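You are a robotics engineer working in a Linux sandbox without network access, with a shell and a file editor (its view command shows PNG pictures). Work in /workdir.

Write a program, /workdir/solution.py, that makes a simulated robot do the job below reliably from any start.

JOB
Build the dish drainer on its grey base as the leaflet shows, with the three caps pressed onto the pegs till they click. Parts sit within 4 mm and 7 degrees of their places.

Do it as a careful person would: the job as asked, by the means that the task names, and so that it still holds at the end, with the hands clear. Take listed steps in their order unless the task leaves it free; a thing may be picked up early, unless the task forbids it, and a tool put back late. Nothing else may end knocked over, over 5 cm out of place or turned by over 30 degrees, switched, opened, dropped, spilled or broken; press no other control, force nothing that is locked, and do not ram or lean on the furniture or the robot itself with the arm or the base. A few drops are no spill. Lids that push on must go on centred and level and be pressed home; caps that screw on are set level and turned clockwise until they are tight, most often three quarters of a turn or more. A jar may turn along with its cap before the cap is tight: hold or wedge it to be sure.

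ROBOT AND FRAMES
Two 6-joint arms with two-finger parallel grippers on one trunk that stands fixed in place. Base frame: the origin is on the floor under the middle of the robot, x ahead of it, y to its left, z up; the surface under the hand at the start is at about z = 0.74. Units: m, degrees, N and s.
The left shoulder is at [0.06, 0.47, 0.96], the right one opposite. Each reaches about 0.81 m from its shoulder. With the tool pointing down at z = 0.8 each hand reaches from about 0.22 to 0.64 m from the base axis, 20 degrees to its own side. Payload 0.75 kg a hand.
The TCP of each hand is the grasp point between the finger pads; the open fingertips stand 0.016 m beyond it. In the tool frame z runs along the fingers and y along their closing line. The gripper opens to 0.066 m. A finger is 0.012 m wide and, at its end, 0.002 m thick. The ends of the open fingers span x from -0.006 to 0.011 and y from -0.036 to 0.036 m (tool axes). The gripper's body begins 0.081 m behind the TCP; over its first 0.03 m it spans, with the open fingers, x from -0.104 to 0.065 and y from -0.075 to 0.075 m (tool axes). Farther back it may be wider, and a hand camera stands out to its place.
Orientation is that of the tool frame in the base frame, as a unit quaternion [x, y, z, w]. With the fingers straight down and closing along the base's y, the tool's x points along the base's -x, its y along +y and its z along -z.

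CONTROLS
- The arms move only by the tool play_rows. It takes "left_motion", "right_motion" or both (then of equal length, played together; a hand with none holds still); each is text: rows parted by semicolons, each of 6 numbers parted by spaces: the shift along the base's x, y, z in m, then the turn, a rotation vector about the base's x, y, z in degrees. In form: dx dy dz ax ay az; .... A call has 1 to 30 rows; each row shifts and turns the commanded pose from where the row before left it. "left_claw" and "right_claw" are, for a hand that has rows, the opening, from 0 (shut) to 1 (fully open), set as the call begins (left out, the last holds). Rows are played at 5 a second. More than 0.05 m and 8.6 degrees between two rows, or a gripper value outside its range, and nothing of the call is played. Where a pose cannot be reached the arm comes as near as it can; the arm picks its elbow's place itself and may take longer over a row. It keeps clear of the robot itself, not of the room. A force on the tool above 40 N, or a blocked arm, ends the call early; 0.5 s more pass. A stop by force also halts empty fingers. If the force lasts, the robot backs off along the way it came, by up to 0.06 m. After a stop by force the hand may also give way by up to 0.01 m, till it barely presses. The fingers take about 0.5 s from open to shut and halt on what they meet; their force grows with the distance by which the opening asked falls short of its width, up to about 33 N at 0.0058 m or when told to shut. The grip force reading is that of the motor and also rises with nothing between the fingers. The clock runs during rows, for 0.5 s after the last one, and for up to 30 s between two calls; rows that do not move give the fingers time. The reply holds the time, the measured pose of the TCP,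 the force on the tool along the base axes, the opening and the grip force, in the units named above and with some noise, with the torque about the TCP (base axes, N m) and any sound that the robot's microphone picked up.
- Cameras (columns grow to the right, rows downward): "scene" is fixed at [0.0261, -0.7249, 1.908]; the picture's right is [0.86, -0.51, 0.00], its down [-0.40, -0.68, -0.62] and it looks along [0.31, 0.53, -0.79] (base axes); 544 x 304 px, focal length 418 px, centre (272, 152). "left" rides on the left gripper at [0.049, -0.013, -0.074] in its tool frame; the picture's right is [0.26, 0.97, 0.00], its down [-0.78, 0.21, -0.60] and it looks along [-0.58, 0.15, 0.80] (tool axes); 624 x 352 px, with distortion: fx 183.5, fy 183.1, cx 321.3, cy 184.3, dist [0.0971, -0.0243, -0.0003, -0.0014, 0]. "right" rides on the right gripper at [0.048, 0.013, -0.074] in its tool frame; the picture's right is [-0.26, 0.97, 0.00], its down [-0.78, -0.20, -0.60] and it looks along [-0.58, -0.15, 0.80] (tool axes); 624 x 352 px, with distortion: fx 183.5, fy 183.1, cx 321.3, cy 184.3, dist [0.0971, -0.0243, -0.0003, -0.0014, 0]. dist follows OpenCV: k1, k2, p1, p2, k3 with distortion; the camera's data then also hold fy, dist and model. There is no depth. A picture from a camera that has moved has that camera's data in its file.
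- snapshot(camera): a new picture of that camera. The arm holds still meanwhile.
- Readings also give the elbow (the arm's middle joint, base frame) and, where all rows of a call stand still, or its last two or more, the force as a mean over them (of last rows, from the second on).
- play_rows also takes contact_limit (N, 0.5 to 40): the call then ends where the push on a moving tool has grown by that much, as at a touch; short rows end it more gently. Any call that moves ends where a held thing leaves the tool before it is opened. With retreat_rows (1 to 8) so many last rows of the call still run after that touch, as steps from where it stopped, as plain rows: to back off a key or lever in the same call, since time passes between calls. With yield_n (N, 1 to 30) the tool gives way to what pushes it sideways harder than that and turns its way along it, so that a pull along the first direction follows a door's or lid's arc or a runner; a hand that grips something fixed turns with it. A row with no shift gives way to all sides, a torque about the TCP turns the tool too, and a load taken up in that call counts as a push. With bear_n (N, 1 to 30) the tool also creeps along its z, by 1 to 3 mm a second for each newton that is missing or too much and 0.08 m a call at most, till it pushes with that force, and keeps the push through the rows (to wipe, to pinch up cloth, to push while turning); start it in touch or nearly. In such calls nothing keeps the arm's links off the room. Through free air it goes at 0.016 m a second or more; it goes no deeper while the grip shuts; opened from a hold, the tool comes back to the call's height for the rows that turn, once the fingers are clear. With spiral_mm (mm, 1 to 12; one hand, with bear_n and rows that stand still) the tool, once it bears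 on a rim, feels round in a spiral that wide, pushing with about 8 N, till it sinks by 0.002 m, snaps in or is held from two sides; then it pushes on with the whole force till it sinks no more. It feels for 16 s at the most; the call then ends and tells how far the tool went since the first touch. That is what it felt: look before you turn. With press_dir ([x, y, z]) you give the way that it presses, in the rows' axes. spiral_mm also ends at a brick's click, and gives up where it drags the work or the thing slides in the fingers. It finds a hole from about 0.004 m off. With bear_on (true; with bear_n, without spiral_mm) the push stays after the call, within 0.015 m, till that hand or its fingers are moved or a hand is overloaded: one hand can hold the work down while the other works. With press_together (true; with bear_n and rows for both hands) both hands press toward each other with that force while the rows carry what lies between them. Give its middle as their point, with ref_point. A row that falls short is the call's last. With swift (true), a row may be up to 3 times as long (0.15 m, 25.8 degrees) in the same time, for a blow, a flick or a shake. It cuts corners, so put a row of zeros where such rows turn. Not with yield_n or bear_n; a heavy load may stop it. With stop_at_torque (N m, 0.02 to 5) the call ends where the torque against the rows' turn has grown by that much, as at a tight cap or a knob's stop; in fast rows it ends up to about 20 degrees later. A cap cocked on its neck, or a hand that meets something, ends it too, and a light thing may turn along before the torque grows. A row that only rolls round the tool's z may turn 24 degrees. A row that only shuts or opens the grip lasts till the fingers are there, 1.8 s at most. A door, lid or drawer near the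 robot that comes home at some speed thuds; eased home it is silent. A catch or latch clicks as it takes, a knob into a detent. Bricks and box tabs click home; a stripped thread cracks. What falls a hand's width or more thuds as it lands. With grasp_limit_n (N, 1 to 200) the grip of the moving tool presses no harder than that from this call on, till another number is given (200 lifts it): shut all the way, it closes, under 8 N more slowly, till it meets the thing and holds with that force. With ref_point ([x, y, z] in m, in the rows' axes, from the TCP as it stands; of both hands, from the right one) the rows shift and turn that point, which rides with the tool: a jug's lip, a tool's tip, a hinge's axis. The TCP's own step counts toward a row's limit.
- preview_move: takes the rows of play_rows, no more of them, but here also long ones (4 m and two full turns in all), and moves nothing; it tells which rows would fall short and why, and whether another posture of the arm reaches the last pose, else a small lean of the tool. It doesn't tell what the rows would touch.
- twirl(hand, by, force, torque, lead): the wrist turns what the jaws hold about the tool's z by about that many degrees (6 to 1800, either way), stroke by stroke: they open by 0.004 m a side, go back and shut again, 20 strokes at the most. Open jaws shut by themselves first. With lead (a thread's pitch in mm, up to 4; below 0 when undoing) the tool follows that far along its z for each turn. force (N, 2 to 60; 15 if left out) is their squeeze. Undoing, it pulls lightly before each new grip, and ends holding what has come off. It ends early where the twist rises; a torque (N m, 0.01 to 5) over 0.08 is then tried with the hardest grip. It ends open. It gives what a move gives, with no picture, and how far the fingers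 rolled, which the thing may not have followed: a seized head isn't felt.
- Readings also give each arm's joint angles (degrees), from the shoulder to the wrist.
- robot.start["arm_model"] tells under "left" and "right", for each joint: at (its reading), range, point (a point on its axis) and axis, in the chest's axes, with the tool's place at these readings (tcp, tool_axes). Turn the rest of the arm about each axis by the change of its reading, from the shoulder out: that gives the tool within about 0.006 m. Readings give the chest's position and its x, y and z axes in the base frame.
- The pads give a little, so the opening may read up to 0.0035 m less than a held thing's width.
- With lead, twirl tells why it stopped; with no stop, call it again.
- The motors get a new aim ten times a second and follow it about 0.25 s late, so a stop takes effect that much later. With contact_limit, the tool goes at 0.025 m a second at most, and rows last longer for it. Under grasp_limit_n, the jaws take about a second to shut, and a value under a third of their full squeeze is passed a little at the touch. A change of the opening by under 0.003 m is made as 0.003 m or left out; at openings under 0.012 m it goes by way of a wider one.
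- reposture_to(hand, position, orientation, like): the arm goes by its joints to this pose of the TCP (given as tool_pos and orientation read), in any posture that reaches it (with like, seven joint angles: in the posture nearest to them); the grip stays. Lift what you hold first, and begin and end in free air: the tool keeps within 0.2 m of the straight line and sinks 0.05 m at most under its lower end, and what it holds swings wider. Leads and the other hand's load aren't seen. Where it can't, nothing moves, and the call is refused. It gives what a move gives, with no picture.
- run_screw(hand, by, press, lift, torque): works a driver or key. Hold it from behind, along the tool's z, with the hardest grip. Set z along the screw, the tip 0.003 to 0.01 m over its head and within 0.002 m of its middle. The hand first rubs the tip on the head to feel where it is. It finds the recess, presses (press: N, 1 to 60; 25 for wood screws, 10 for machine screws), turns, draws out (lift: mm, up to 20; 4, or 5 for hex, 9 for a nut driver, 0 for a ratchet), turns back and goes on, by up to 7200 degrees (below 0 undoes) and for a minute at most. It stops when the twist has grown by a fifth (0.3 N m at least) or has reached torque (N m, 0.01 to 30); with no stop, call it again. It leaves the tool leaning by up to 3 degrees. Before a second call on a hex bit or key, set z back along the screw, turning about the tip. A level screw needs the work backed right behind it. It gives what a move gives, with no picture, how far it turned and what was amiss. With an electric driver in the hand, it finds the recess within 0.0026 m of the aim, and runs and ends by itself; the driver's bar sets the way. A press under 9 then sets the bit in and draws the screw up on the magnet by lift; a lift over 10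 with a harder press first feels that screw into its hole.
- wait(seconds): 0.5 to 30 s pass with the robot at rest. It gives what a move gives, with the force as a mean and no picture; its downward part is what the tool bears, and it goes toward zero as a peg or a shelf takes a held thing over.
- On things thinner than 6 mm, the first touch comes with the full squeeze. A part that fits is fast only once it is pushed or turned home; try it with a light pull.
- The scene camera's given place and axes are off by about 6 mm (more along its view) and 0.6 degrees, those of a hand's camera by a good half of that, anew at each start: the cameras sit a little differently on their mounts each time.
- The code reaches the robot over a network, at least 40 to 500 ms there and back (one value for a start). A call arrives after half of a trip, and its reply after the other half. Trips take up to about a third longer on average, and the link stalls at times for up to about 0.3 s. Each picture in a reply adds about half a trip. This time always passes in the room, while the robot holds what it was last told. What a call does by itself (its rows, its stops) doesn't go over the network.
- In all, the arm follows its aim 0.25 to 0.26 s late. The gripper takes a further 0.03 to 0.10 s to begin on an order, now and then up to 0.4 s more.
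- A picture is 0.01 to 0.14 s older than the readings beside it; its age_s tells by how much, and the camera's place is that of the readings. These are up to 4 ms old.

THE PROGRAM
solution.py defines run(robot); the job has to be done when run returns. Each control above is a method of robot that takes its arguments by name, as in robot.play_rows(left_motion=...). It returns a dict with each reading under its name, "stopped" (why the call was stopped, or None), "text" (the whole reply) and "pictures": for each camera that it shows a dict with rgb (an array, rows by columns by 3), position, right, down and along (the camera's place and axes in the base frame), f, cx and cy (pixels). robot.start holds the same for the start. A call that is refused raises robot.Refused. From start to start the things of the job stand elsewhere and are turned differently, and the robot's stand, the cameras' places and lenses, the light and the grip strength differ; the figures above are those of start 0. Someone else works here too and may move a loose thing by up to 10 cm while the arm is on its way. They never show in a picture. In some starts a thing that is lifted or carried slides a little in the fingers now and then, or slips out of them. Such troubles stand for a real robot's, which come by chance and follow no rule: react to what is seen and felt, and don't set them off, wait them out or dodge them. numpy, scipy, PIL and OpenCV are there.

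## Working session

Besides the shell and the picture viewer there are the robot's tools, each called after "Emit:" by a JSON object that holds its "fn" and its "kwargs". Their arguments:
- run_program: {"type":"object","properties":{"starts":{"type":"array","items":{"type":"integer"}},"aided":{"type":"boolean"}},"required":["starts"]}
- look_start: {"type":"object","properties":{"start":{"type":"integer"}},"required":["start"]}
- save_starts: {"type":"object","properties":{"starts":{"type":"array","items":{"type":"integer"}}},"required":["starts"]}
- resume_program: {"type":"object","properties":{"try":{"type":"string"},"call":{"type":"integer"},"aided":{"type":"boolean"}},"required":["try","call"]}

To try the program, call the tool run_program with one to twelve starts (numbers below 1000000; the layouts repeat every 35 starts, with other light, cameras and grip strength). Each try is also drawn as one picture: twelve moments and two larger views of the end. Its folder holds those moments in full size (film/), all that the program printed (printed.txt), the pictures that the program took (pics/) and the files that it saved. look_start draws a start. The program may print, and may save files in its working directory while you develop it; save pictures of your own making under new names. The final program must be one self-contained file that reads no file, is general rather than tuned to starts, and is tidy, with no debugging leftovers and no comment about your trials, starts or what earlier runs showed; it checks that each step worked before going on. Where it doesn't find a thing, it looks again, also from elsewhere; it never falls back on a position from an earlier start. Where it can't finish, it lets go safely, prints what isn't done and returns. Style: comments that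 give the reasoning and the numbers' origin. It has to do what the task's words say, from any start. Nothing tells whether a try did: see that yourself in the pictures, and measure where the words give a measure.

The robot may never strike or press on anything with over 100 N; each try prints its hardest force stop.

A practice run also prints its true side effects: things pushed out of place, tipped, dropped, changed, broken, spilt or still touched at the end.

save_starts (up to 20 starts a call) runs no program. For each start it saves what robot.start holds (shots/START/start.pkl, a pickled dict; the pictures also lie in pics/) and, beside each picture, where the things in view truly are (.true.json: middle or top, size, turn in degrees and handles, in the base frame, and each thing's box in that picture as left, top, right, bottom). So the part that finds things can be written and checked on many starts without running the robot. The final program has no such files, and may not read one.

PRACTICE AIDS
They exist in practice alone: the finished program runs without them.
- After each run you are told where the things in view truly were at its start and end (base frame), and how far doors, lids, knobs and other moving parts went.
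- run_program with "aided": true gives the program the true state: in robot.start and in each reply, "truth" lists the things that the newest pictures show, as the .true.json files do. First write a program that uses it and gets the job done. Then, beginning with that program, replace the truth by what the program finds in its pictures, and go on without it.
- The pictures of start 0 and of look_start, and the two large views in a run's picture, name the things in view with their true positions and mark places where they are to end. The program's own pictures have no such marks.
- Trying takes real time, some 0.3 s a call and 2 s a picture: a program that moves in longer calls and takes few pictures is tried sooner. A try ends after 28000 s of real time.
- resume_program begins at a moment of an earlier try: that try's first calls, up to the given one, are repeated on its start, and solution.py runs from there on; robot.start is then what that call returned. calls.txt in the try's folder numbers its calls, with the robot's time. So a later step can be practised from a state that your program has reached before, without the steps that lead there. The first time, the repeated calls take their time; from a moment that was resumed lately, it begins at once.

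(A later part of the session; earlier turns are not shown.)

```bash
cd /workdir; cat src/e_kin.py src/i_plan.py src/j_scene.py
```

```text
# ----------------------------------------------------------------------------
# The arms' geometry, as the arm model in robot.start gives it. The six angles
# are: heading, shoulder, elbow, forearm roll, wrist bend and hand roll.
# ----------------------------------------------------------------------------
SHOULDER = {"left": np.array([0.06, 0.47, 0.96]), "right": np.array([0.06, -0.47, 0.96])}
UPPER_ARM, FOREARM, HAND_LENGTH = np.array([0.06, 0.0, 0.3]), 0.3, 0.1997
JOINT_AXES = np.eye(3)[[2, 1, 1, 0, 1, 0]]
TOOL_AXES = np.array([[0.0, 0, 1], [0, 1, 0], [-1, 0, 0]])
JOINT_LOW = np.array([-175, -104, 2, -175, -105, -175]) * DEG
JOINT_HIGH = np.array([175, 70, 178, 175, 126, 175]) * DEG


def forward(hand, q):
    """The tool's pose, and a point on each joint's axis with that axis."""
    R, p, points, axes = np.eye(3), SHOULDER[hand], [], []
    links = (np.zeros(3), UPPER_ARM, np.zeros(3), (FOREARM, 0, 0), np.zeros(3), (HAND_LENGTH, 0, 0))
    for axis, angle, link in zip(JOINT_AXES, q - np.array([0, 0, np.pi / 2, 0, 0, 0]), links):
        points.append(p)
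        axes.append(R @ axis)
        R = R @ rot(axis * angle)
        p = p + R @ link
    return pose(R @ TOOL_AXES, p), np.array(points), np.array(axes)


def jacobian(hand, q):
    """Shift of the TCP and turn of the tool, in base axes, for a turn of each joint."""
    T, points, axes = forward(hand, q)
    return np.c_[np.cross(axes, T[:3, 3] - points), axes].T


def wrist_of(hand, T):
    """From the shoulder to the wrist; T may be a stack of poses."""
    return T[..., :3, 3] - HAND_LENGTH * T[..., :3, 2] - SHOULDER[hand]


def inverse(hand, T, near=None):
    """The angles with the elbow up; the arm is stretched toward what it cannot reach. The wrist may bend
    either way: the one is taken that leaves the forearm's roll nearest to that of 'near', or to zero."""
    x, y, z = np.moveaxis(wrist_of(hand, T), -1, 0)
    a, d = np.linalg.norm(UPPER_ARM), np.sqrt(x * x + y * y + z * z)
    at_shoulder = np.arccos(np.clip((a * a + d * d - FOREARM ** 2) / (2 * a * d), -1, 1))
    at_elbow = np.arccos(np.clip((d * d - a * a - FOREARM ** 2) / (2 * a * FOREARM), -1, 1))
    crank = np.arctan2(UPPER_ARM[0], UPPER_ARM[2])
    turn, shoulder, elbow = np.arctan2(y, x), np.arctan2(np.hypot(x, y), z) - at_shoulder - crank, at_elbow + crank
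    ahead = heading(turn) * np.sin(shoulder + elbow)[..., None] + UP * np.cos(shoulder + elbow)[..., None]
    left = heading(turn + np.pi / 2)
    R = np.stack([ahead, left, np.cross(ahead, left)], -2) @ T[..., :3, :3] @ TOOL_AXES.T
    roll, spin = np.arctan2(R[..., 1, 0], -R[..., 2, 0]), np.arctan2(R[..., 0, 1], R[..., 0, 2])
    other = np.abs(wrap(roll - (0 if near is None else near[3]))) > np.pi / 2
    bend = np.arccos(np.clip(R[..., 0, 0], -1, 1)) * np.where(other, -1, 1)
    return np.stack([turn, shoulder, elbow, wrap(roll + np.pi * other), bend, wrap(spin + np.pi * other)], -1)


def refine(hand, q, T):
    """Angles near q that fit the pose T: a pose is read finer (0.03 mm, 0.04 degrees) than they are (0.03 degrees)."""
    now, weight = forward(hand, q)[0], 1 / np.repeat([0.03 * MM, 0.04 * DEG], 3)
    J = jacobian(hand, q) * weight[:, None]
    error = np.r_[T[:3, 3] - now[:3, 3], rotvec(T[:3, :3] @ now[:3, :3].T)] * weight
    return q + np.linalg.solve(J.T @ J + np.eye(6) / (0.1 * DEG) ** 2, J.T @ error)


# ----------------------------------------------------------------------------
# Planning: which hand takes a part how. Costs are squares of how far a hold
# is from an easy one, each in the measure at which it begins to matter.
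# ----------------------------------------------------------------------------
class Kind:
    """How a sort of part is handled. 'turns' is in how many headings it looks alike, 'entry' how deep it goes
    into its seat, and 'care' how much more than a pick its seating needs an arm that is not stretched."""

    def __init__(self, name, width, turns, entry, care, span, grasps):
        self.name, self.shape, self.width, self.entry, self.care = name, SHAPES[name], width * MM, entry * MM, care
        self.feet = np.array([(-span / 2, 0, 0), (span / 2, 0, 0)]) * MM
        self.turns = np.array([flat(0, 0, 2 * np.pi * i / turns) for i in range(turns)])
        self.grasps, self.cost = (np.array(column) for column in zip(*grasps))


def bar_grasps(offsets, yaws=(0,)):
    """Across the bar with the tips 4 mm over its underside. Far off its middle its weight would turn it.
    Right by the stand the hand has to lean sideways; the pads then roll the bar till it lies square in them."""
    square = [(pose(pointing(0, tilt), (x * MM, 0, 0.0228)), (x / 42) ** 2 + (tilt < 5) * 0.4)
              for x in offsets for tilt in (-15, 0, 12, 22, 31, 39, 47)]
    leaning = [(pose(pointing(0, 0, roll), (x * MM, 0, 0.012)) @ shift(0, 0, -0.0164), 20.0) for x in (-25, 0) for roll in (-20, 20)]
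    return [(flat(0, 0, yaw * DEG) @ G, cost) for yaw in yaws for G, cost in square + leaning]


KINDS = {kind.name: kind for kind in (
    Kind("bearer", 20, 2, 9, 1, 190, bar_grasps((-55, -40, -20, 0, 20, 40))),
    Kind("hoop rail", 22, 2, 15, 1, 240, bar_grasps((-65, -45, -25, 0, 25, 45))),
    Kind("peg rail", 22, 1, 15, 1, 240, bar_grasps((-65, -45, -25, 0, 25, 45), (0, 180))),
    # The sleeve is round, so the hand may roll about it. The camera needs some tilt to see the near foot.
    Kind("hoop", 13, 2, 17, 2, 76, [(pose(pointing(0, tilt, roll), (0, 0, 0.0925)), ((tilt - 15) / 25) ** 2)
                                for tilt in (-12, 0, 12, 22, 32, 40) for roll in range(-36, 37, 9)]),
    # A low grip leaves the foot less lever against the pads; from a steep one the foot is hidden.
    Kind("peg", 14, 24, 17, 2, 0, [(pose(pointing(0, tilt), (0, 0, z * MM)), ((tilt - 28) / 15) ** 2 + (z - 66) / 50)
                                for tilt in (12, 20, 28, 35, 42, 49) for z in (66, 86)]),
    # A cap is lower than the fingertips are long, so it is taken by their last 13 mm.
    Kind("cap", 18, 24, 12, 1, 0, [(pose(pointing(0, tilt), (0, 0, 0.0085)) @ shift(-0.0034, 0, -0.011), ((tilt - 18) / 25) ** 2)
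                                for tilt in (-28, -15, 0, 11, 20, 28, 36, 43)]
         + [(pose(pointing(0, tilt), (0, 0, 0.0115)) @ shift(-0.0005, 0, -0.0135), 8.0) for tilt in (43, 49, 54)]),
    Kind("cup", 54, 24, 15, 1, 0, [(pose(pointing(0, tilt), (0, 0, 0.076)), ((tilt - 12) / 30) ** 2)
                                for tilt in (-28, -15, 0, 12, 22, 31, 39)]))}

# The leaflet's steps in their order, with the seats in the tray's frame: bearers on its floor, rails 15 mm deep
# in their notches, hoops and pegs down in their holes, caps 12 mm over the pegs' tips, the cup on its pin.
STEPS = (("bearer", [flat(x, 0, 90 * DEG, 0.006) for x in (-0.12, 0.12)]),
         ("hoop rail", [shift(0, y, 0.017) for y in (-0.076, 0)]),
         ("peg rail", [shift(0, 0.076, 0.017)]),
         ("hoop", [flat(0.048 * i, -0.038, 90 * DEG, 0.028) for i in range(-2, 3)]),
         ("peg", [shift(x, 0.076, 0.028) for x in (-0.096, -0.036, 0.024)]),
         ("cap", [shift(x, 0.076, 0.126) for x in (-0.096, -0.036, 0.024)]),
         ("cup", [shift(0.108, 0.076, 0.045)]))


# The room that the hand has to have. Where that leaves no way, it may brush a thing and go nearer its joints' ends.
USUAL, LENIENT = 0.0015, -0.002


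def beyond(value, limit, measure):
    return (np.maximum(value - limit, 0) / measure) ** 2


def strain(arm, T, care=1.0, lenient=False):
    """The cost of tool poses; infinite out of reach, near a joint's end or near the straight wrist."""
    _, shoulder, _, roll, bend, spin = np.moveaxis(arm.angles_for(T), -1, 0) / DEG
    wrist = wrist_of(arm.name, arm.nominal(T))
    reach = np.maximum(np.linalg.norm(wrist, axis=-1), np.linalg.norm(wrist + 0.025 * UP, axis=-1))
    lean = np.arccos(np.clip(-T[..., 2, 2], -1, 1)) / DEG
    cost = (care * (beyond(reach, 0.5, 0.045) + beyond(reach, REACH, 0.002)) + beyond(-reach, -0.3, 0.07) + beyond(shoulder, 65, 1)
            + beyond(-bend, -45, 15) + (roll / 50) ** 2 + beyond(np.abs(spin), 90, 40) + (lean / 32) ** 2)
    for failed in arm.failed:   # holds within some 5 cm and 25 degrees of one that has failed are shunned
        cost = cost + 8 * np.exp(-((((T - failed) * (1, 1, 1, 12)) / 0.6) ** 2).sum((-2, -1)))
    possible = ((reach < REACH + 0.008 + 0.004 * lenient) & (reach > 0.17) & (shoulder < 69 + lenient) & (bend > 18 - 9 * lenient)
                & (bend < 118 + 4 * lenient) & (np.abs(roll) < 80 + 6 * lenient) & (np.abs(spin) < 155 + 10 * lenient))
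    return np.where(possible, cost, np.inf)


class Obstacles:
    """Bodies, given as shapes with their poses, together with the table and the robot's own stand."""

    def __init__(self, bodies):
        self.bodies = [(shape, T) for shape, T in bodies]
        self.balls = np.vstack([np.c_[apply(T, shape.bulk[:, :3]), shape.bulk[:, 3]] for shape, T in self.bodies] or np.zeros((1, 4)))

    def clearance(self, poses, gap, load=None):
        """How near the hand comes to anything in these poses. 'load' is the hull of what it carries."""
        hulls = fingers(round(gap / MM)) + PALM + ([] if load is None else [load])
        planes, firsts = np.vstack([h.planes for h in hulls]), np.cumsum([0] + [len(h.planes) for h in hulls[:-1]])
        least, poses = 0.05, np.array(poses)
        for T in poses:
            balls = self.balls[np.linalg.norm(self.balls[:, :3] - T[:3, 3] + 0.06 * T[:3, 2], axis=1) < 0.22]
            if len(balls):
                outside = np.maximum.reduceat(apply(inv(T), balls[:, :3]) @ planes[:, :3].T + planes[:, 3], firsts, axis=1)
                least = min(least, (outside.min(1) - balls[:, 3]).min())
        # Corners against faces. Heights are known better than places, hence the 4 mm to their credit.
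        corners = np.vstack([apply(T, np.vstack([h.corners for h in hulls])) for T in poses])
        least = min(least, corners[:, 2].min() - TABLE_Z + 0.004)
        for shape, T in self.bodies:
            local = apply(inv(T), corners[corners[:, 2] < T[2, 3] + shape.high[2] + 0.04])
            for low, high, _ in shape.boxes if len(local) else ():
                least = min(least, np.maximum(low - local, local - high).max(1).min() + 0.004)
        # The robot keeps the whole box round the gripper off its stand, by these limits (from preview_move),
        # and each arm's foot is about 0.1 m in radius.
        x, y, z = np.vstack([corners] + [apply(T, PALM_BOX) for T in poses]).T
        feet = np.hypot(x - SHOULDER["left"][0], np.abs(y) - SHOULDER["left"][1])[:len(corners)]
        return min(least, np.maximum(x - 0.152, z - 0.88).min(), np.maximum(x - 0.175, z - 0.835).min(), feet.min() - 0.11)


def backed_off(arm, T, way):
    """The empty hand leaves a hold along its fingers for 25 mm, then upward."""
    return arm.pull_in(shift(0, 0, max(way - 0.025, 0)) @ T @ shift(0, 0, -min(way, 0.025)), 0.012 * (way < 0.03))


def load_hull(shape, in_tool):
    box = np.array(list(itertools.product(*zip(np.maximum(shape.low, (-1, -1, 0)), np.minimum(shape.high, (1, 1, 0.11))))))
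    return Hull(apply(in_tool, box) / MM)


class Site:
    """A pose of a part, and the cost of holding it there by arm, turn and grasp. Room is checked on demand."""

    def __init__(self, arms, kind, X, obstacles=None, seated=False, grasps=None, margin=USUAL):
        self.arms, self.kind, self.obstacles, self.margin = list(arms), kind, obstacles, margin
        self.grasps = kind.grasps if grasps is None else grasps
        self.holds = X @ kind.turns[:, None] @ self.grasps
        self.cost = np.array([strain(arm, self.holds, kind.care if seated else 1.0, margin == LENIENT) for arm in self.arms])
        self.checked = np.isinf(self.cost)

    def check(self, a, grasp):
        """Whether the cheapest turn for this arm and grasp has been checked; if not, it is now."""
        turn = self.cost[a, :, grasp].argmin()
        if self.checked[a, turn, grasp]:
            return True
        arm, T, kind = self.arms[a], self.holds[turn, grasp], self.kind
        room = self.obstacles.clearance([T], kind.width + 0.008)
        if room > self.margin:
            room = min(room, self.obstacles.clearance([backed_off(arm, T, way) for way in (0.012, 0.025, 0.05, 0.09)], kind.width + 0.008))
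        if room > self.margin:
            lifted = [arm.pull_in(shift(0, 0, up) @ T, 0.01 * (up < 0.04)) for up in (0.012, 0.03, 0.055, 0.085, 0.12)]
            room = min(room, self.obstacles.clearance(lifted, kind.width))
        if room > self.margin and np.linalg.norm(lifted[-1][:2, 3] - T[:2, 3]) > 0.003:
            room = min(room, self.obstacles.clearance(lifted[1:], kind.width, load_hull(kind.shape, inv(self.grasps[grasp]))) + 0.002)
        self.cost[a, turn, grasp] += beyond(-room, -0.008, 0.003) if room > self.margin else np.inf
        self.checked[a, turn, grasp] = True
        return False

    def best_hold(self):
        """Its cost and its turn."""
        while True:
            a, turn, grasp = np.unravel_index(self.cost.argmin(), self.cost.shape)
            if self.check(a, grasp):
                return self.cost[a, turn, grasp], self.kind.turns[turn]


def best_legs(start, end, relays=(), tolls=(), limit=np.inf, fewest=1):
    """The cheapest way to carry a part from site to site, in up to three legs by way of the relays. It is sought as if
    there were room everywhere, and anew whenever a hold on it turns out tight. Returns the cost and the legs,
    each as arm, grasp in the part's frame and number of the relay (None for the end)."""
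    sites, kind = [*relays, start, end], start.kind
    cost = np.array([site.cost.min(1).ravel() for site in sites])
    grasping = np.tile(kind.cost, len(start.arms))
    for _ in range(2500):
        held, laid = [cost[-2] + grasping], []
        for _ in range(2 * bool(relays)):
            laid.append((held[-1] + cost[:-2]).min(1) + tolls)
            held.append((laid[-1][:, None] + cost[:-2]).min(0) + grasping)
        totals = (np.array(held) + cost[-1]).min(1)
        last = fewest - 1 + totals[fewest - 1:].argmin()
        if totals[last] >= limit:
            break
        legs, to = [], -1
        for leg in range(last, -1, -1):
            hold = (held[leg] + cost[to]).argmin()
            source = (laid[leg - 1] + cost[:-2, hold]).argmin() if leg else -2
            legs.insert(0, (source, to, *divmod(hold, len(kind.cost))))
            to = source
        holds = sorted((i, a, grasp) for source, to, a, grasp in legs for i in (source, to))
        tight = next((i for i, a, grasp in holds if not sites[i].check(a, grasp)), None)
        if tight is None:
            return totals[last], [(start.arms[a], kind.turns[sites[source].cost[a, :, grasp].argmin()] @ kind.grasps[grasp],
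                                   None if to < 0 else to) for source, to, a, grasp in legs]
        cost[tight] = sites[tight].cost.min(1).ravel()
    return np.inf, []


# ----------------------------------------------------------------------------
# The things of this job, and how they are told in a set of pictures
# ----------------------------------------------------------------------------
AREA = Plane((0.1, -0.85), (0.92, 0.9))     # all that the arms reach, with room for a bar's far end
FROM_SHOULDERS = np.array([np.linalg.norm(AREA.xy - SHOULDER[name][:2], axis=-1) for name in HANDS])
BETWEEN_ARMS = FROM_SHOULDERS.max(0) < 0.9      # the tray stands before the robot
SURE, LIKELY = 1.5, 1.25    # of 2 for edges and colour; the leaflet's pictures of the parts get up to 1.4 from afar

# Where hoops and pegs stand in their holder; a hoop's holes are narrow, a peg can lean by 3 degrees.
HOLDER_SLOTS = {"hoop": [flat(0.044 * i, 0.028, 90 * DEG, 0.005) for i in range(-2, 3)],
                "peg": [shift(0.066 * i, -0.065, 0.005) for i in range(-1, 2)]}
IN_HOLE = {"hoop": sigma(0.4, 0.4, 0.3, 1.5, 0.2, 0.4), "peg": sigma(0.4, 0.4, 0.3, 1.5, 1.5, 0)}


STANDS_ON = {"hoop rail": "bearer", "peg rail": "bearer", "hoop": "hoop rail", "peg": "peg rail", "cap": "peg", "cup": "peg rail"}


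def look_alikes(body):
    """The turns of a part that leave its colour about where it is. A hoop's colour is that of its sleeve alone."""
    middle = shift(*body.shape.skin().mean(0) * (0, 0, 1))
    steps = 36 if body.kind == "hoop" else 4 if body.shape.boxes else 2
    ends = (0, np.pi) if body.kind == "peg rail" else (0,)
    return np.array([middle @ pose(rot([2 * np.pi * i / steps, 0, 0])) @ flat(0, 0, end) @ inv(middle) for i in range(steps) for end in ends])


class Spot:
    """A place for a part: its pose under a parent, how deep it goes in there, and the part that is in it."""

    def __init__(self, kind, T, parent=None, entry=0.0):
        self.kind, self.T, self.parent, self.entry = kind, T, parent, entry
        self.supports, self.body = [], None

    def goal(self):
        """A seat follows the parts under it, which have some play in their own seats."""
        if not self.supports or any(seat.body is None for seat in self.supports):
            return self.T if self.parent is None else self.parent.world() @ self.T
        poses = [seat.body.world() @ inv(seat.T) @ self.T for seat in self.supports]
        if len(poses) == 1:
            return poses[0]
        a, b = (apply(T, (apply(inv(self.T), seat.T[:3, 3])[0], 0, 0)) for T, seat in zip(poses, self.supports))
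        return flat(*(a + b)[:2] / 2, np.arctan2(*(b - a)[1::-1]), (self.parent.world() @ self.T)[2, 3])


class Scene(World):
    def __init__(self):
        super().__init__()
        counts = {"tray": 1, "holder": 1, **{kind: len(seats) for kind, seats in STEPS}}
        self.parts = {kind: [self.add(Node(kind, np.eye(4), None, kind), np.zeros(6)) for _ in range(n)]
                      for kind, n in counts.items()}
        self.tray, self.holder = self.parts["tray"][0], self.parts["holder"][0]
        self.rails = self.parts["hoop rail"] + self.parts["peg rail"]
        self.edge, self.table, self.reachable = 0.0, None, BETWEEN_ARMS
        self.seats = {}
        for kind, poses in STEPS:
            self.seats[kind] = [Spot(KINDS[kind], T, self.tray, KINDS[kind].entry) for T in poses]
            for i, seat in enumerate(self.seats[kind]):
                below = self.seats.get(STANDS_ON.get(kind), [])
                seat.supports = below[i:i + 1] if kind == "cap" else below
        self.slots = {kind: [Spot(KINDS[kind], T, self.holder, 0.019) for T in poses] for kind, poses in HOLDER_SLOTS.items()}
        for kind, slots in self.slots.items():
            for slot, body in zip(slots, self.parts[kind]):
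                slot.body, body.T, body.parent = body, slot.T, self.holder

    def missing(self):
        return [body for bodies in self.parts.values() for body in bodies if body not in self.bodies]

    def unfilled(self):
        """The kinds of the empty seats, in the leaflet's order."""
        return [kind for kind, seats in self.seats.items() for seat in seats if seat.body is None]

    def spots(self, kind):
        """The seats and slots for this sort of part, as far as what carries them is there."""
        return [spot for spot in self.seats.get(kind, []) + self.slots.get(kind, []) if all(seat.body for seat in spot.supports)]

    def spot_of(self, body):
        return next((spot for spot in self.seats.get(body.kind, []) + self.slots.get(body.kind, []) if spot.body is body), None)

    def vacate(self, body):
        if spot := self.spot_of(body):
            spot.body = None

    @contextlib.contextmanager
    def imagined(self):
        saved = self.save()
        spots = {spot: spot.body for spots in (*self.seats.values(), *self.slots.values()) for spot in spots}
        yield
        self.restore(saved)
        for spot, body in spots.items():
            spot.body = body

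    def imagine(self, body, spot):
        self.vacate(body)
        body.T, body.parent, spot.body = spot.T, spot.parent, body

    def lose(self, body):
        """The body is not where it was thought; that place is kept as where to look first."""
        self.forget(body)
        self.vacate(body)
        body.T, body.parent, body.doubts = body.world(), None, 0

    def settle(self, body):
        """Tells from a part's pose whether it is home in a seat or slot, stands on the table or lies astray."""
        X, feet = body.world(), KINDS[body.kind].feet
        self.vacate(body)
        lean = np.cross(X[:3, 2], UP)
        upright = pose(rot(lean) @ X[:3, :3], X[:3, 3])
        for spot in self.spots(body.kind):
            goal = spot.goal()
            # Of the headings in which the part looks alike it takes the seat's, since other seats follow it.
            turn = max(spot.kind.turns, key=lambda turn: goal[:3, 0] @ (X @ turn)[:3, 0])
            off = apply(X @ turn, feet) - apply(goal, feet)
            # A seat leaves under 2 mm of play, and what stands on its rim is 7 mm higher at least; so a part at
            # the right height is in it. One that others are seated on is there, however little of it shows.
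            measure = 1 + 2 * any(seat.body and spot in seat.supports for seats in self.seats.values() for seat in seats)
            near = np.abs(off[:, 2]).max() < 0.003 * measure and np.linalg.norm(off[:, :2], axis=1).max() < 0.0045 * measure
            if spot.body is None and near and X[2, 2] > np.cos(5 * DEG * measure):
                T = shift(0, 0, goal[2, 3] - X[2, 3]) @ (X if body.kind in IN_HOLE else upright) @ turn
                spot.body = body
                return self.put(body, inv(spot.parent.world()) @ T, IN_HOLE.get(body.kind, level(0.7, 0.3)), spot.parent)
        for floor, parent in ((TABLE_Z, None), (TABLE_Z + 0.006, self.tray)):
            if np.abs(apply(X, feet)[:, 2] - floor).max() < 0.0028 and X[2, 2] > np.cos(5 * DEG):
                T = shift(0, 0, floor - X[2, 3]) @ upright
                return self.put(body, T if parent is None else inv(parent.T) @ T, level(1, 0.5), parent)
        return self.put(body, X, sigma(1.5, 1.5, 1.5, 2, 1, 1))

    def obstacles(self, *without):
        return Obstacles((body.shape, body.world()) for body in self.bodies + self.scenery if body not in without)

    def prior(self, body):
        return IN_HOLE[body.kind] if body.parent is self.holder else level(6, 3)

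    def find_edge(self, pictures):
        """The table's near edge runs across, somewhere before the tray: the floor turns to bare top there."""
        bare, seen = AREA.lay(self, pictures, TABLE_Z, lambda picture: picture.bare)
        x, y = AREA.xy[:, 0, 0], AREA.xy[0, :, 1]
        middle = np.abs(y - self.tray.T[1, 3]) < 0.4
        share = (bare * seen)[:, middle].sum(1) / (seen[:, middle].sum(1) + 5)
        rise = np.convolve(share, np.repeat([1, -1], 8), "same") * (x < self.tray.T[0, 3] - 0.1)
        self.edge = x[np.argmax(rise)]
        self.reachable = (x > self.edge)[:, None] & (np.abs(y - self.tray.T[1, 3]) < 0.7) & (FROM_SHOULDERS.min(0) < 0.8)

    def bound_table(self, pictures):
        """Things are put down between those that stood there and on bare top that adjoins them, up to 25 mm
        from its end. Not behind the tray: the leaflet leans there."""
        bare, seen = AREA.lay(self, pictures, TABLE_Z, lambda picture: picture.bare)
        x, y, back = AREA.xy[:, 0, 0], AREA.xy[0, :, 1], self.tray.T[0, 3] + 0.13
        taken = np.concatenate([apply(body.world(), body.shape.P)[:, 1] for body in self.bodies])
        between = (y > taken.min() - 0.02) & (y < taken.max() + 0.02)
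        stretches = ndimage.label(between | ((bare * (seen > 0.1))[(x > self.edge + 0.02) & (x < back)].mean(0) > 0.8))[0]
        top = y[stretches == stretches[between][0]]
        self.table = np.array([(self.edge, min(top[0] + 0.025, taken.min())), (back, max(top[-1] - 0.025, taken.max()))])

    def riders(self, body):
        return [one for ones in self.parts.values() for one in ones if one.parent is body]

    def confirm(self, pictures, body, T, spread):
        """Tries the body near T. Returns how well its edges and its colour agree with the pictures, up to 2."""
        self.put(body, T, spread)
        for rider in self.riders(body):
            self.put(rider, rider.T, IN_HOLE.get(rider.kind, level(1, 0.5)) / 3, body)
        views, group = best_views(self, pictures, body, 3), [body] + self.riders(body)
        shown, fitting = np.array(list(self.fit(views, group, scan=True).values())).T
        fitting, colour = shown @ fitting / (shown.sum() + 1), np.mean([colour_share(self, views, one) for one in group])
        log("confirm %s %s: %.0f %.2f colour %.2f" % (body.kind, body.place().round(3), shown.sum(), fitting, colour))  #dev
        return (fitting + colour) * (fitting > 0.3 and colour > 0.6)

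    def take_best(self, pictures, body, tries, least):
        """Confirms the tries in turn till one is beyond doubt, and keeps the best if it is good enough.
        If it is only likely, its place is kept as where to look next."""
        before = self.save()
        best = (LIKELY, before)
        for arguments in tries:
            quality = self.confirm(pictures, body, *arguments)
            if quality > best[0]:
                best = (quality, self.save())
            self.restore(before)
            if quality > 1.65:
                break
        self.restore(best[1] if best[0] >= least else before)
        body.T, body.quality = best[1][0][body][0], best[0]
        return body in self.bodies

    def find_standing(self, pictures, body, least=LIKELY):
        found = [T for score, T in find(self, pictures, body.kind, AREA, allowed=self.reachable) if score > 0.6]
        if not self.riders(body):
            return self.take_best(pictures, body, [(T, level(6, 3)) for T in found], least)
        turned = [T @ flat(0, 0, turn) for T in found[:2] for turn in np.array((0, np.pi)) + np.pi * (T[:2, 0] @ body.T[:2, 0] < 0)]
        return self.take_best(pictures, body, [(T, level(8, 4)) for T in turned], least)

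    def find_fallen(self, pictures, body, least):
        """A part that fell may lie anyhow. Where none is made out, the likeliest spot of its colour is kept as where to look next."""
        clues = Clues(self, pictures, body.shape)
        places = clues.peaks(self.table[0] - (0, 0.02), self.table[1] + (0.05, 0.02))
        found = sorted((clues.best_pose(place) for place in places), key=lambda one: -one[0])
        log("clues", [(round(float(s), 2), X[:3, 3].round(3).tolist()) for s, X in found])  #dev
        if found and body.quality <= LIKELY:
            body.T = found[0][1]
        tries = [(X, sigma(2, 2, 2, *[10 if body.kind == "cap" else 3] * 3)) for clue, T in found if clue > max(0.15, 0.7 * found[0][0])
                 for X in T @ look_alikes(body) if apply(X, body.shape.bulk[:, :3])[:, 2].min() > TABLE_Z - 0.006]
        return self.take_best(pictures, body, tries, least)

    def find_part(self, pictures, body, least):
        """One that was lost over a seat may have fallen into it."""
        seats = [spot.goal() for spot in self.spots(body.kind) if spot.body is None and spot.parent in self.bodies]
        tries = [(shift(0, 0, 0.003) @ T, sigma(3, 3, 4, 3, 3, 2)) for T in seats if np.linalg.norm(T[:2, 3] - body.T[:2, 3]) < 0.04]
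        return (self.take_best(pictures, body, tries, 1.55) or body.kind not in HOLDER_SLOTS and self.find_standing(pictures, body, least)
                or self.table is not None and self.find_fallen(pictures, body, least))

    def sort_rails(self, pictures, rails):
        """The rails differ by their holes alone, which also tell the peg rail's ends apart."""
        poses = [[rail.T, rail.T @ flat(0, 0, np.pi)] for rail in rails]
        views = [best_views(self, pictures, rail, 3) for rail in rails]
        contrast = np.array([[[hole_contrast(self, seen, SHAPES[rail.kind], T) for T in both] for seen, both in zip(views, poses)]
                             for rail in rails])
        log("holes", str(contrast[-2:].astype(float).round(2).tolist()))  #dev
        for i, j in zip(*linear_sum_assignment(-contrast.max(2))):
            self.put(rails[i], poses[j][contrast[i, j].argmax()], level(2, 1))
            rails[i].shape = SHAPES[rails[i].kind]

    def find_parts(self, pictures, least=LIKELY):
        """Large things first: each makes the cameras' places surer and explains its colour away for the next."""
        if self.tray not in self.bodies and not self.find_standing(pictures, self.tray):
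            return []
        if self.table is None:
            self.find_edge(pictures)
            self.scenery = [Node("leaflet", find_leaflet(self, pictures, self.tray.place()), None, "leaflet")]
        if self.holder not in self.bodies:
            self.find_standing(pictures, self.holder)
        wanted = [body for body in self.rails + [one for kind in ("bearer", "hoop", "peg", "cup", "cap") for one in self.parts[kind]]
                  if body not in self.bodies and body.parent is None]
        rails = [body for body in wanted if body in self.rails]
        for rail in rails:
            rail.shape = SHAPES["rail"]
        for body in wanted:
            self.find_part(pictures, body, least)
        if rails and all(rail in self.bodies for rail in rails):
            self.sort_rails(pictures, rails)
        else:
            for rail in rails:
                self.forget(rail)
        return [body for body in wanted if body in self.bodies]
```

```bash
cd /workdir; ls runs/036_start62 | head -30; grep -n "TROUBLE\|GIVEUP\|SEARCH\|found\|PICK\|PLACE\|TOW\|tray" runs/036_start62/log.txt | cut -c1-190 | head -120
```

```text
calls.txt
ck0037.pkl
ck0093.pkl
ck0125.pkl
ck0149.pkl
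ck0159.pkl
ck0163.pkl
ck0173.pkl
ck0177.pkl
ck0187.pkl
ck0191.pkl
ck0201.pkl
ck0205.pkl
ck0215.pkl
ck0229.pkl
ck0286.pkl
ck0316.pkl
ck0376.pkl
ck0410.pkl
ck0411.pkl
ck0412.pkl
ck0413.pkl
ck0414.pkl
ck0446.pkl
ck0506.pkl
ck0514.pkl
ck0543.pkl
ck0577.pkl
ck0590.pkl
ck0621.pkl
3:37 confirm tray [0.447 0.097 0.74]: 126 0.46 colour 0.98
4:37 confirm tray [0.446 0.153 0.74]: 121 0.50 colour 0.91
5:37 confirm tray [0.446 0.127 0.74]: 112 0.75 colour 0.94
56:37 tray plan 95 [-0.08 -0.025 0.] 3.141592653589793 room 0.107
57:37 PICK left cap [0.27 0.036 0.74] reach 0.486 lean 0 q456 -0 53 26
58:42    see [0.5 -0.2 1.] cap [-0. 0.1 -0. 0. -0. -0.] 11/0.87 c1.00 T(4 -6 -0 y-0.0 t0) tray T(5 -10 0 y-1.0 t0)
59:47    see [-0.1 0. -0.1] cap [0. 0.1 -0. 0. -0. 0.] 13/0.88 c1.00 T(4 -6 -0 y-0.0 t0) tray T(5 -10 0 y-1.0 t0)
60:52    see [0.1 0.1 0.1] cap [0. 0. -0. 0. -0. 0.] 14/0.90 c1.00 T(4 -6 -0 y-0.0 t0) tray T(5 -10 0 y-1.0 t0)
62:57    see [0.1 -0.2 0.1] cap [-0. 0.3 -0.2 0.2 0. 0.] 6/0.52 c1.00 T(4 -7 -1 y-0.0 t0) tray T(5 -10 0 y-1.0 t0)
63:57 PLACE left cap [0.446 0.689 0.74] reach 0.445 lean 0 q456 -0 46 74
64:61    see [-0.3 0.3 -0.7] cap [0. 0. -0.1 -0.1 -0. -0.] 6/0.51 c1.00 T(13 -8 -0 y-0.0 t-1) tray T(5 -10 0 y-1.0 t0) ODD bearer 25/0.17 c7672/0.77 ODD hoop rail 0/0.00 c252/0.16
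65:63    see [0.1 0.1 -0.] cap [-0. -0. -0.1 -0.1 0.1 0.] 6/0.51 c1.00 T(13 -8 1 y-0.0 t-1) tray T(5 -10 0 y-1.0 t0)
67:68    see [-0.1 0.1 0.1] cap [-0.1 0.1 0.5 0.1 0. -0.] 12/1.00 c1.00 T(14 -8 1 y0.0 t0) tray T(5 -10 0 y-1.0 t0)
69:68 TOW left [-0.08 -0.025 0.] reach 0.465 lean 0 q456 0 50 36
70:72    see [0.2 -0.4 0.4] tray [-0. -0. 0. 0. 0. -0.] 26/0.77 c1.00 T(5 -10 0 y-1.0 t0) tray T(5 -10 0 y-1.0 t0)
72:75    see [-0. 0.1 -0.] tray [-0. 0.1 -0. 0. 0. -0.1] 26/0.92 c1.00 T(5 -9 0 y-0.8 t0) tray T(5 -9 0 y-0.8 t0)
73:77    see [-0. -0.2 0.1] tray [0.1 0. 0. -0. -0. -0.] 26/0.86 c1.00 T(5 -9 0 y-0.8 t0) tray T(5 -9 0 y-0.8 t0)
74:85    see [-0.3 0.1 -0.4] tray [-0.4 1.3 -0.1 -0. 0. -0.2] 26/0.84 c1.00 T(7 -10 0 y-2.0 t0) tray T(7 -10 0 y-2.0 t0)
75:93    CARRIER tray 21 of 41 -> 37 [-0.5 -0.9 -0.1 -0. -0. 0.9]
76:93    see [0. 0.3 -0.2] tray T(6 -9 -0 y-1.0 t0)
77:93    see [-0.1 -0.3 -0.] tray T(6 -9 -0 y-1.1 t0)
78:93    see [0. 0.1 -0.] tray T(6 -9 -0 y-1.1 t0)
80:93    see [-0. -0. -0.] tray T(6 -9 -0 y-1.1 t0) ODD holder 10/0.19 c2804/0.29
81:93   tray at [0.373 0.11] -88.07664672834514
84:93 PICK left bearer [0.382 0.64 0.74] reach 0.418 lean 15 q456 11 55 30
85:95    see [-0.4 -0. -0.2] bearer [0. -0. 0. -0. 0. 0.1] 56/0.98 c1.00 T(12 -8 -0 y-1.4 t0) tray T(6 -9 -0 y-1.1 t0)
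86:99    see [-0.1 0.1 0.1] bearer [-0. 0. 0. -0. 0. 0.] 46/0.99 c1.00 T(12 -8 -0 y-1.3 t0) tray T(6 -9 -0 y-1.1 t0)
87:102    see [0.1 0.2 -0.] bearer [-0. 0. 0. -0. 0. 0.] 59/0.97 c1.00 T(12 -8 -0 y-1.3 t0) tray T(6 -9 -0 y-1.1 t0)
89:109    see [0. -0.1 -0.1] bearer [0.6 0.1 0.6 0.2 -0.4 -0.2] 45/0.95 c1.00 T(13 -7 1 y-1.4 t0) tray T(6 -9 -0 y-1.1 t0)
90:109 PLACE left bearer [0.377 -0.01 0.746] reach 0.541 lean 15 q456 16 58 107
91:113    see [0.8 0. -0.1] bearer [0.1 -0.1 0.4 -0. 0.1 -0.] 45/0.76 c1.00 T(3 -8 -0 y-0.8 t0) tray T(6 -9 -0 y-1.1 t0)
92:115    see [0.2 0. 0.1] bearer [0.1 -0. 0.1 -0. -0.1 0.] 45/0.82 c1.00 T(3 -8 -0 y-1.1 t0) tray T(6 -9 -0 y-1.1 t0)
96:121    see [0. -0.2 0.3] bearer [0.3 -0. 0.2 -0. -0.3 0.3] 44/0.93 c1.00 T(3 -8 -0 y-0.9 t0) tray T(6 -9 -0 y-1.1 t0)
98:125    see [0.2 0.1 -0.] bearer [0.3 -0. -0.1 0. 0. 0.] 67/0.97 c1.00 T(3 -9 -0 y-1.0 t0) tray T(6 -9 -0 y-1.0 t0)
102:125 PICK left bearer [0.44 0.574 0.74] reach 0.394 lean 0 q456 -0 40 17
103:129    see [-0.8 -0.1 -0.1] bearer [-0.2 0.3 -0. -0. -0. -0.] 41/0.96 c1.00 T(11 -9 0 y-1.2 t0) tray T(6 -9 -0 y-1.1 t0)
104:131    see [0.1 -0.1 0.2] bearer [-0. 0. -0. -0. 0. -0.] 47/0.98 c1.00 T(11 -9 0 y-1.2 t0) tray T(6 -9 -0 y-1.1 t0)
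105:134    see [-0.2 -0.1 -0.] bearer [-0. -0. -0. -0. -0. 0.] 46/0.93 c1.00 T(11 -9 -0 y-1.2 t0) tray T(6 -9 -0 y-1.1 t0)
107:140    see [0.1 -0.2 -0.] bearer [-0.2 0.1 0.2 0. -0.2 -0.1] 41/0.98 c1.00 T(12 -8 0 y-0.9 t0) tray T(6 -9 -0 y-1.1 t0)
108:140 PLACE left bearer [0.369 0.23 0.746] reach 0.390 lean 0 q456 0 40 -40
109:144    see [-0.5 -0.1 0.2] bearer [-0. -0. -0. -0. -0. 0.1] 42/0.58 c1.00 T(7 -9 -0 y-0.8 t0) tray T(6 -9 -0 y-1.0 t0)
111:146    see [-0.2 -0. -0.1] bearer [-0.1 0. -0.1 0.1 0. -0.] 41/0.96 c1.00 T(9 -7 -2 y-0.8 t0) tray T(6 -9 -0 y-1.0 t0) ODD bearer 8/0.20 c288/0.35
113:149    see [-0.3 -0.1 0.1] bearer [-0.2 0. -0.2 0.1 0.1 -0.] 41/0.98 c1.00 T(9 -8 -2 y-1.1 t0) tray T(6 -9 -0 y-1.0 t0) ODD tray 9/0.49 c56760/0.16
114:149 TROUBLE the tray is not where it was
116:150 SEARCH close ('tray', array([0.373, 0.11 , 0.74]))
117:159    see [0.1 0.1 0.] tray T(6 -9 -0 y-1.0 t0)
118:159    see [-0. -0. -0.2] tray T(6 -9 -0 y-1.0 t0)
119:159    see [-0.1 0. -0.] tray T(6 -9 -0 y-1.0 t0)
121:159    see [0. -0. -0.] tray T(6 -9 -0 y-1.0 t0) ODD peg 9/0.25 c60/0.67
123:159 confirm tray [0.326 0.163 0.74]: 88 0.18 colour 0.37
124:159 confirm tray [0.327 0.147 0.74]: 113 0.13 colour 0.42
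125:159 confirm tray [0.372 0.11  0.74]: 176 0.80 colour 0.93
126:159 PLACE left bearer [0.368 0.23 0.746] reach 0.391 lean 1 q456 0 42 -40
127:161    see [-0.5 -0.2 0.1] bearer [-0. 0. -0.1 0.1 -0.1 -0.] 41/0.96 c1.00 T(9 -8 -3 y-1.2 t-1) tray T(5 -9 0 y-1.1 t0)
128:163    see [-0.1 -0. 0.] bearer [-0.1 0. -0.1 0.1 0. -0.] 40/0.99 c1.00 T(9 -8 -3 y-1.0 t-1) tray T(5 -9 0 y-1.1 t0) ODD tray 9/0.48 c56520/0.15
129:163 TROUBLE the tray is not where it was
131:164 SEARCH close ('tray', array([0.372, 0.11 , 0.74]))
132:173    see [0.1 0.1 -0.1] tray T(5 -9 0 y-1.1 t0)
133:173    see [-0. -0. -0.1] tray T(5 -9 0 y-1.1 t0)
134:173    see [0.1 -0. 0.] tray T(5 -9 0 y-1.1 t0)
136:173    see [0. -0. -0.] tray T(5 -9 0 y-1.1 t0) ODD peg 9/0.31 c88/0.68
138:173 confirm tray [0.371 0.11  0.74]: 178 0.76 colour 0.93
139:173 PLACE left bearer [0.367 0.23 0.746] reach 0.391 lean 1 q456 1 42 -41
140:175    see [-0.5 -0.3 0.2] bearer [-0. 0. -0.1 0. 0. 0.] 40/0.96 c1.00 T(9 -8 -2 y-0.4 t-1) tray T(4 -9 0 y-1.1 t0)
141:177    see [-0.1 -0.2 0.] bearer [0. 0. -0. 0. -0. -0.] 40/0.99 c1.00 T(8 -8 -3 y-0.8 t-1) tray T(4 -9 0 y-1.1 t0) ODD tray 9/0.54 c56540/0.16
142:177 TROUBLE the tray is not where it was
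144:178 SEARCH close ('tray', array([0.371, 0.11 , 0.74]))
145:187    see [-0.1 0. 0.2] tray T(4 -9 0 y-1.1 t0)
146:187    see [-0. -0.2 -0.] tray T(4 -9 0 y-1.1 t0)
147:187    see [-0.1 0.1 -0.] tray T(4 -9 0 y-1.1 t0)
149:187    see [0. -0. -0.] tray T(4 -9 0 y-1.1 t0) ODD peg 9/0.20 c88/0.59
151:187 confirm tray [0.326 0.163 0.74]: 119 0.13 colour 0.37
152:187 confirm tray [0.324 0.177 0.74]: 104 0.12 colour 0.45
153:187 confirm tray [0.371 0.11  0.74]: 175 0.77 colour 0.93
154:187 PLACE left bearer [0.367 0.23 0.746] reach 0.391 lean 1 q456 1 42 -41
155:189    see [-0.4 -0.1 0.1] bearer [0. 0. -0. 0. -0. 0.] 40/0.97 c1.00 T(8 -7 -2 y-0.7 t-1) tray T(4 -9 0 y-1.2 t0)
156:191    see [-0.3 -0.2 0.1] bearer [-0. 0. -0. 0. 0. -0.] 40/0.99 c1.00 T(8 -7 -2 y-1.2 t-1) tray T(4 -9 0 y-1.2 t0) ODD tray 8/0.29 c56876/0.13
157:191 TROUBLE the tray is not where it was
159:192 SEARCH close ('tray', array([0.371, 0.11 , 0.74])) ('peg', array([0.373, -0.249,  0.745]))
160:201    see [0. -0. 0.] tray T(4 -9 0 y-1.2 t0)
161:201    see [-0. -0.1 -0.3] tray T(4 -9 0 y-1.2 t0)
162:201    see [0. -0. 0.] tray T(4 -9 0 y-1.2 t0)
163:201    see [0. -0. -0.] tray T(4 -9 0 y-1.2 t0)
165:201 confirm tray [0.37 0.11 0.74]: 179 0.76 colour 0.93
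174:201   found peg [0.598 0.155 0.821] False up -0.73
175:201 PLACE left bearer [0.367 0.23 0.746] reach 0.391 lean 1 q456 1 42 -41
176:203    see [-0.3 -0.3 0.1] bearer [-0. 0. -0.1 0. 0. 0.] 40/0.94 c1.00 T(8 -8 -3 y-0.5 t-1) tray T(3 -9 0 y-1.2 t0)
177:205    see [-0.2 0. 0.2] bearer [-0. 0. -0. 0. -0. -0.] 40/0.98 c1.00 T(8 -8 -3 y-0.7 t-1) tray T(3 -9 0 y-1.2 t0) ODD tray 8/0.44 c57028/0.17
178:205 TROUBLE the tray is not where it was
180:206 SEARCH close ('tray', array([0.37, 0.11, 0.74]))
181:215    see [-0.1 -0. -0.] tray T(3 -9 0 y-1.2 t0)
182:215    see [-0. -0. -0.2] tray T(3 -9 0 y-1.2 t0)
183:215    see [0. 0. 0.] tray T(3 -9 0 y-1.2 t0)
184:215    see [0.1 0. 0.] tray T(3 -9 0 y-1.2 t0)
186:215 confirm tray [0.325 0.164 0.74]: 87 0.14 colour 0.37
187:215 confirm tray [0.326 0.147 0.74]: 115 0.13 colour 0.41
188:215 confirm tray [0.37 0.11 0.74]: 178 0.77 colour 0.93
189:215 PLACE left bearer [0.366 0.23 0.746] reach 0.391 lean 1 q456 1 42 -41
190:217    see [-0.1 -0.1 -0.] bearer [0. -0. -0. 0. 0. 0.] 40/0.97 c1.00 T(8 -8 -3 y-1.4 t-1) tray T(3 -9 0 y-1.2 t0)
191:219    see [-0.2 -0.4 0.] bearer [0. 0. -0. 0. 0. -0.] 40/0.96 c1.00 T(8 -8 -3 y-0.9 t-1) tray T(3 -9 0 y-1.2 t0)
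195:225    see [-0. 0. 0.2] bearer [0.8 0. 0.3 0.1 -1.6 -0.] 40/0.84 c1.00 T(7 -8 -2 y-1.3 t-1) tray T(3 -9 0 y-1.2 t0)
197:229    see [-0. 0.1 -0.1] bearer [-0.4 0.5 -0.4 0.1 -0. -0.2] 41/0.99 c1.00 T(5 -8 -0 y-1.4 t0) tray T(3 -9 0 y-1.2 t0) ODD peg 12/0.08 c240/0.43
201:229 PICK left hoop rail [0.432 0.331 0.74] reach 0.397 lean 0 q456 0 41 -20
202:231    see [-0.4 -0.5 -0.1] hoop rail [-0. 0. 0. 0. 0. 0.] 49/1.00 c0.99 T(7 -9 0 y-1.0 t0) tray T(3 -9 0 y-1.2 t0)
203:233    see [-0.3 0. -0.] hoop rail [-0. -0. 0. 0. 0. 0.] 50/0.89 c0.99 T(7 -9 0 y-1.0 t0) tray T(3 -9 0 y-1.2 t0)
204:236    see [-0. 0. -0.] hoop rail [-0. 0. 0. 0. -0. 0.] 53/0.92 c0.99 T(7 -9 0 y-1.0 t0) tray T(3 -9 0 y-1.2 t0)
206:243    see [-0.1 -0. -0.] hoop rail [-0.2 0.1 -0. 0.1 -0.3 0.3] 53/0.83 c0.99 T(7 -9 0 y-0.8 t1) tray T(3 -9 0 y-1.2 t0)
207:243 PLACE left hoop rail [0.295 0.108 0.757] reach 0.432 lean 1 q456 0 48 31
208:246    see [-0.4 -0.2 -0.1] hoop rail [-0. 0. 0.1 0.1 0.1 -0.1] 47/0.55 c0.99 T(2 -7 0 y-1.0 t0) tray T(4 -9 0 y-1.2 t0)
210:248    see [-0.1 -0.1 0.2] hoop rail [0. 0. -0. 0. -0. -0.] 49/0.70 c0.99 T(3 -7 -0 y-1.3 t-1) tray T(4 -9 0 y-1.2 t0)
216:256    see [-0.3 0.1 -0.1] hoop rail [0.3 -0.1 0.1 -0. -1.3 0.1] 48/0.73 c0.98 T(3 -7 -0 y-1.0 t0) tray T(4 -9 0 y-1.2 t0)
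223:262    see [-0. -0. 0.1] hoop rail [0.2 -0.1 0.3 -0.1 -1.5 0.1] 50/0.74 c0.99 T(2 -7 -0 y-1.6 t-0) tray T(4 -9 0 y-1.2 t0)
230:268    see [-0. 0. -0.] hoop rail [0.2 -0.1 0.3 -0.1 -1.6 0.1] 50/0.69 c0.99 T(2 -7 -0 y-1.7 t-0) tray T(4 -9 0 y-1.2 t0)
232:271    see [-0. 0. -0.1] hoop rail [-0.1 -0.1 0.1 -0.1 0.1 0.1] 46/0.75 c0.98 T(3 -7 -0 y-0.9 t0) tray T(4 -9 0 y-1.2 t0)
233:273    see [0. -0. 0.1] hoop rail [-0. -0. 0. -0. 0. 0.] 49/0.75 c0.99 T(2 -7 -0 y-0.7 t0) tray T(4 -9 0 y-1.2 t0)
237:282    see [-0.1 -0.1 0.1] hoop rail [-0.1 -0. 0.1 -0. 0.2 -0.1] 41/0.80 c0.98 T(3 -7 -0 y-1.0 t0) tray T(4 -9 0 y-1.2 t0)
239:286    see [0.2 0.1 0.] hoop rail [0.2 -0.8 0.3 -0.2 0.2 0.] 41/0.93 c1.00 T(3 -7 0 y-1.0 t0) tray T(4 -9 0 y-1.2 t0)
243:286 PICK left hoop rail [0.434 0.406 0.74] reach 0.379 lean 0 q456 0 38 -9
244:290    see [-0.4 -0.4 -0.3] hoop rail [0. -0. 0. -0. -0. 0.] 49/0.89 c0.99 T(9 -10 0 y-0.8 t0) tray T(4 -9 0 y-1.2 t0)
245:292    see [-0.5 -0.1 -0.1] hoop rail [0. -0. 0. -0. -0. 0.] 51/0.88 c0.99 T(9 -10 0 y-0.7 t0) tray T(4 -9 0 y-1.2 t0)
```

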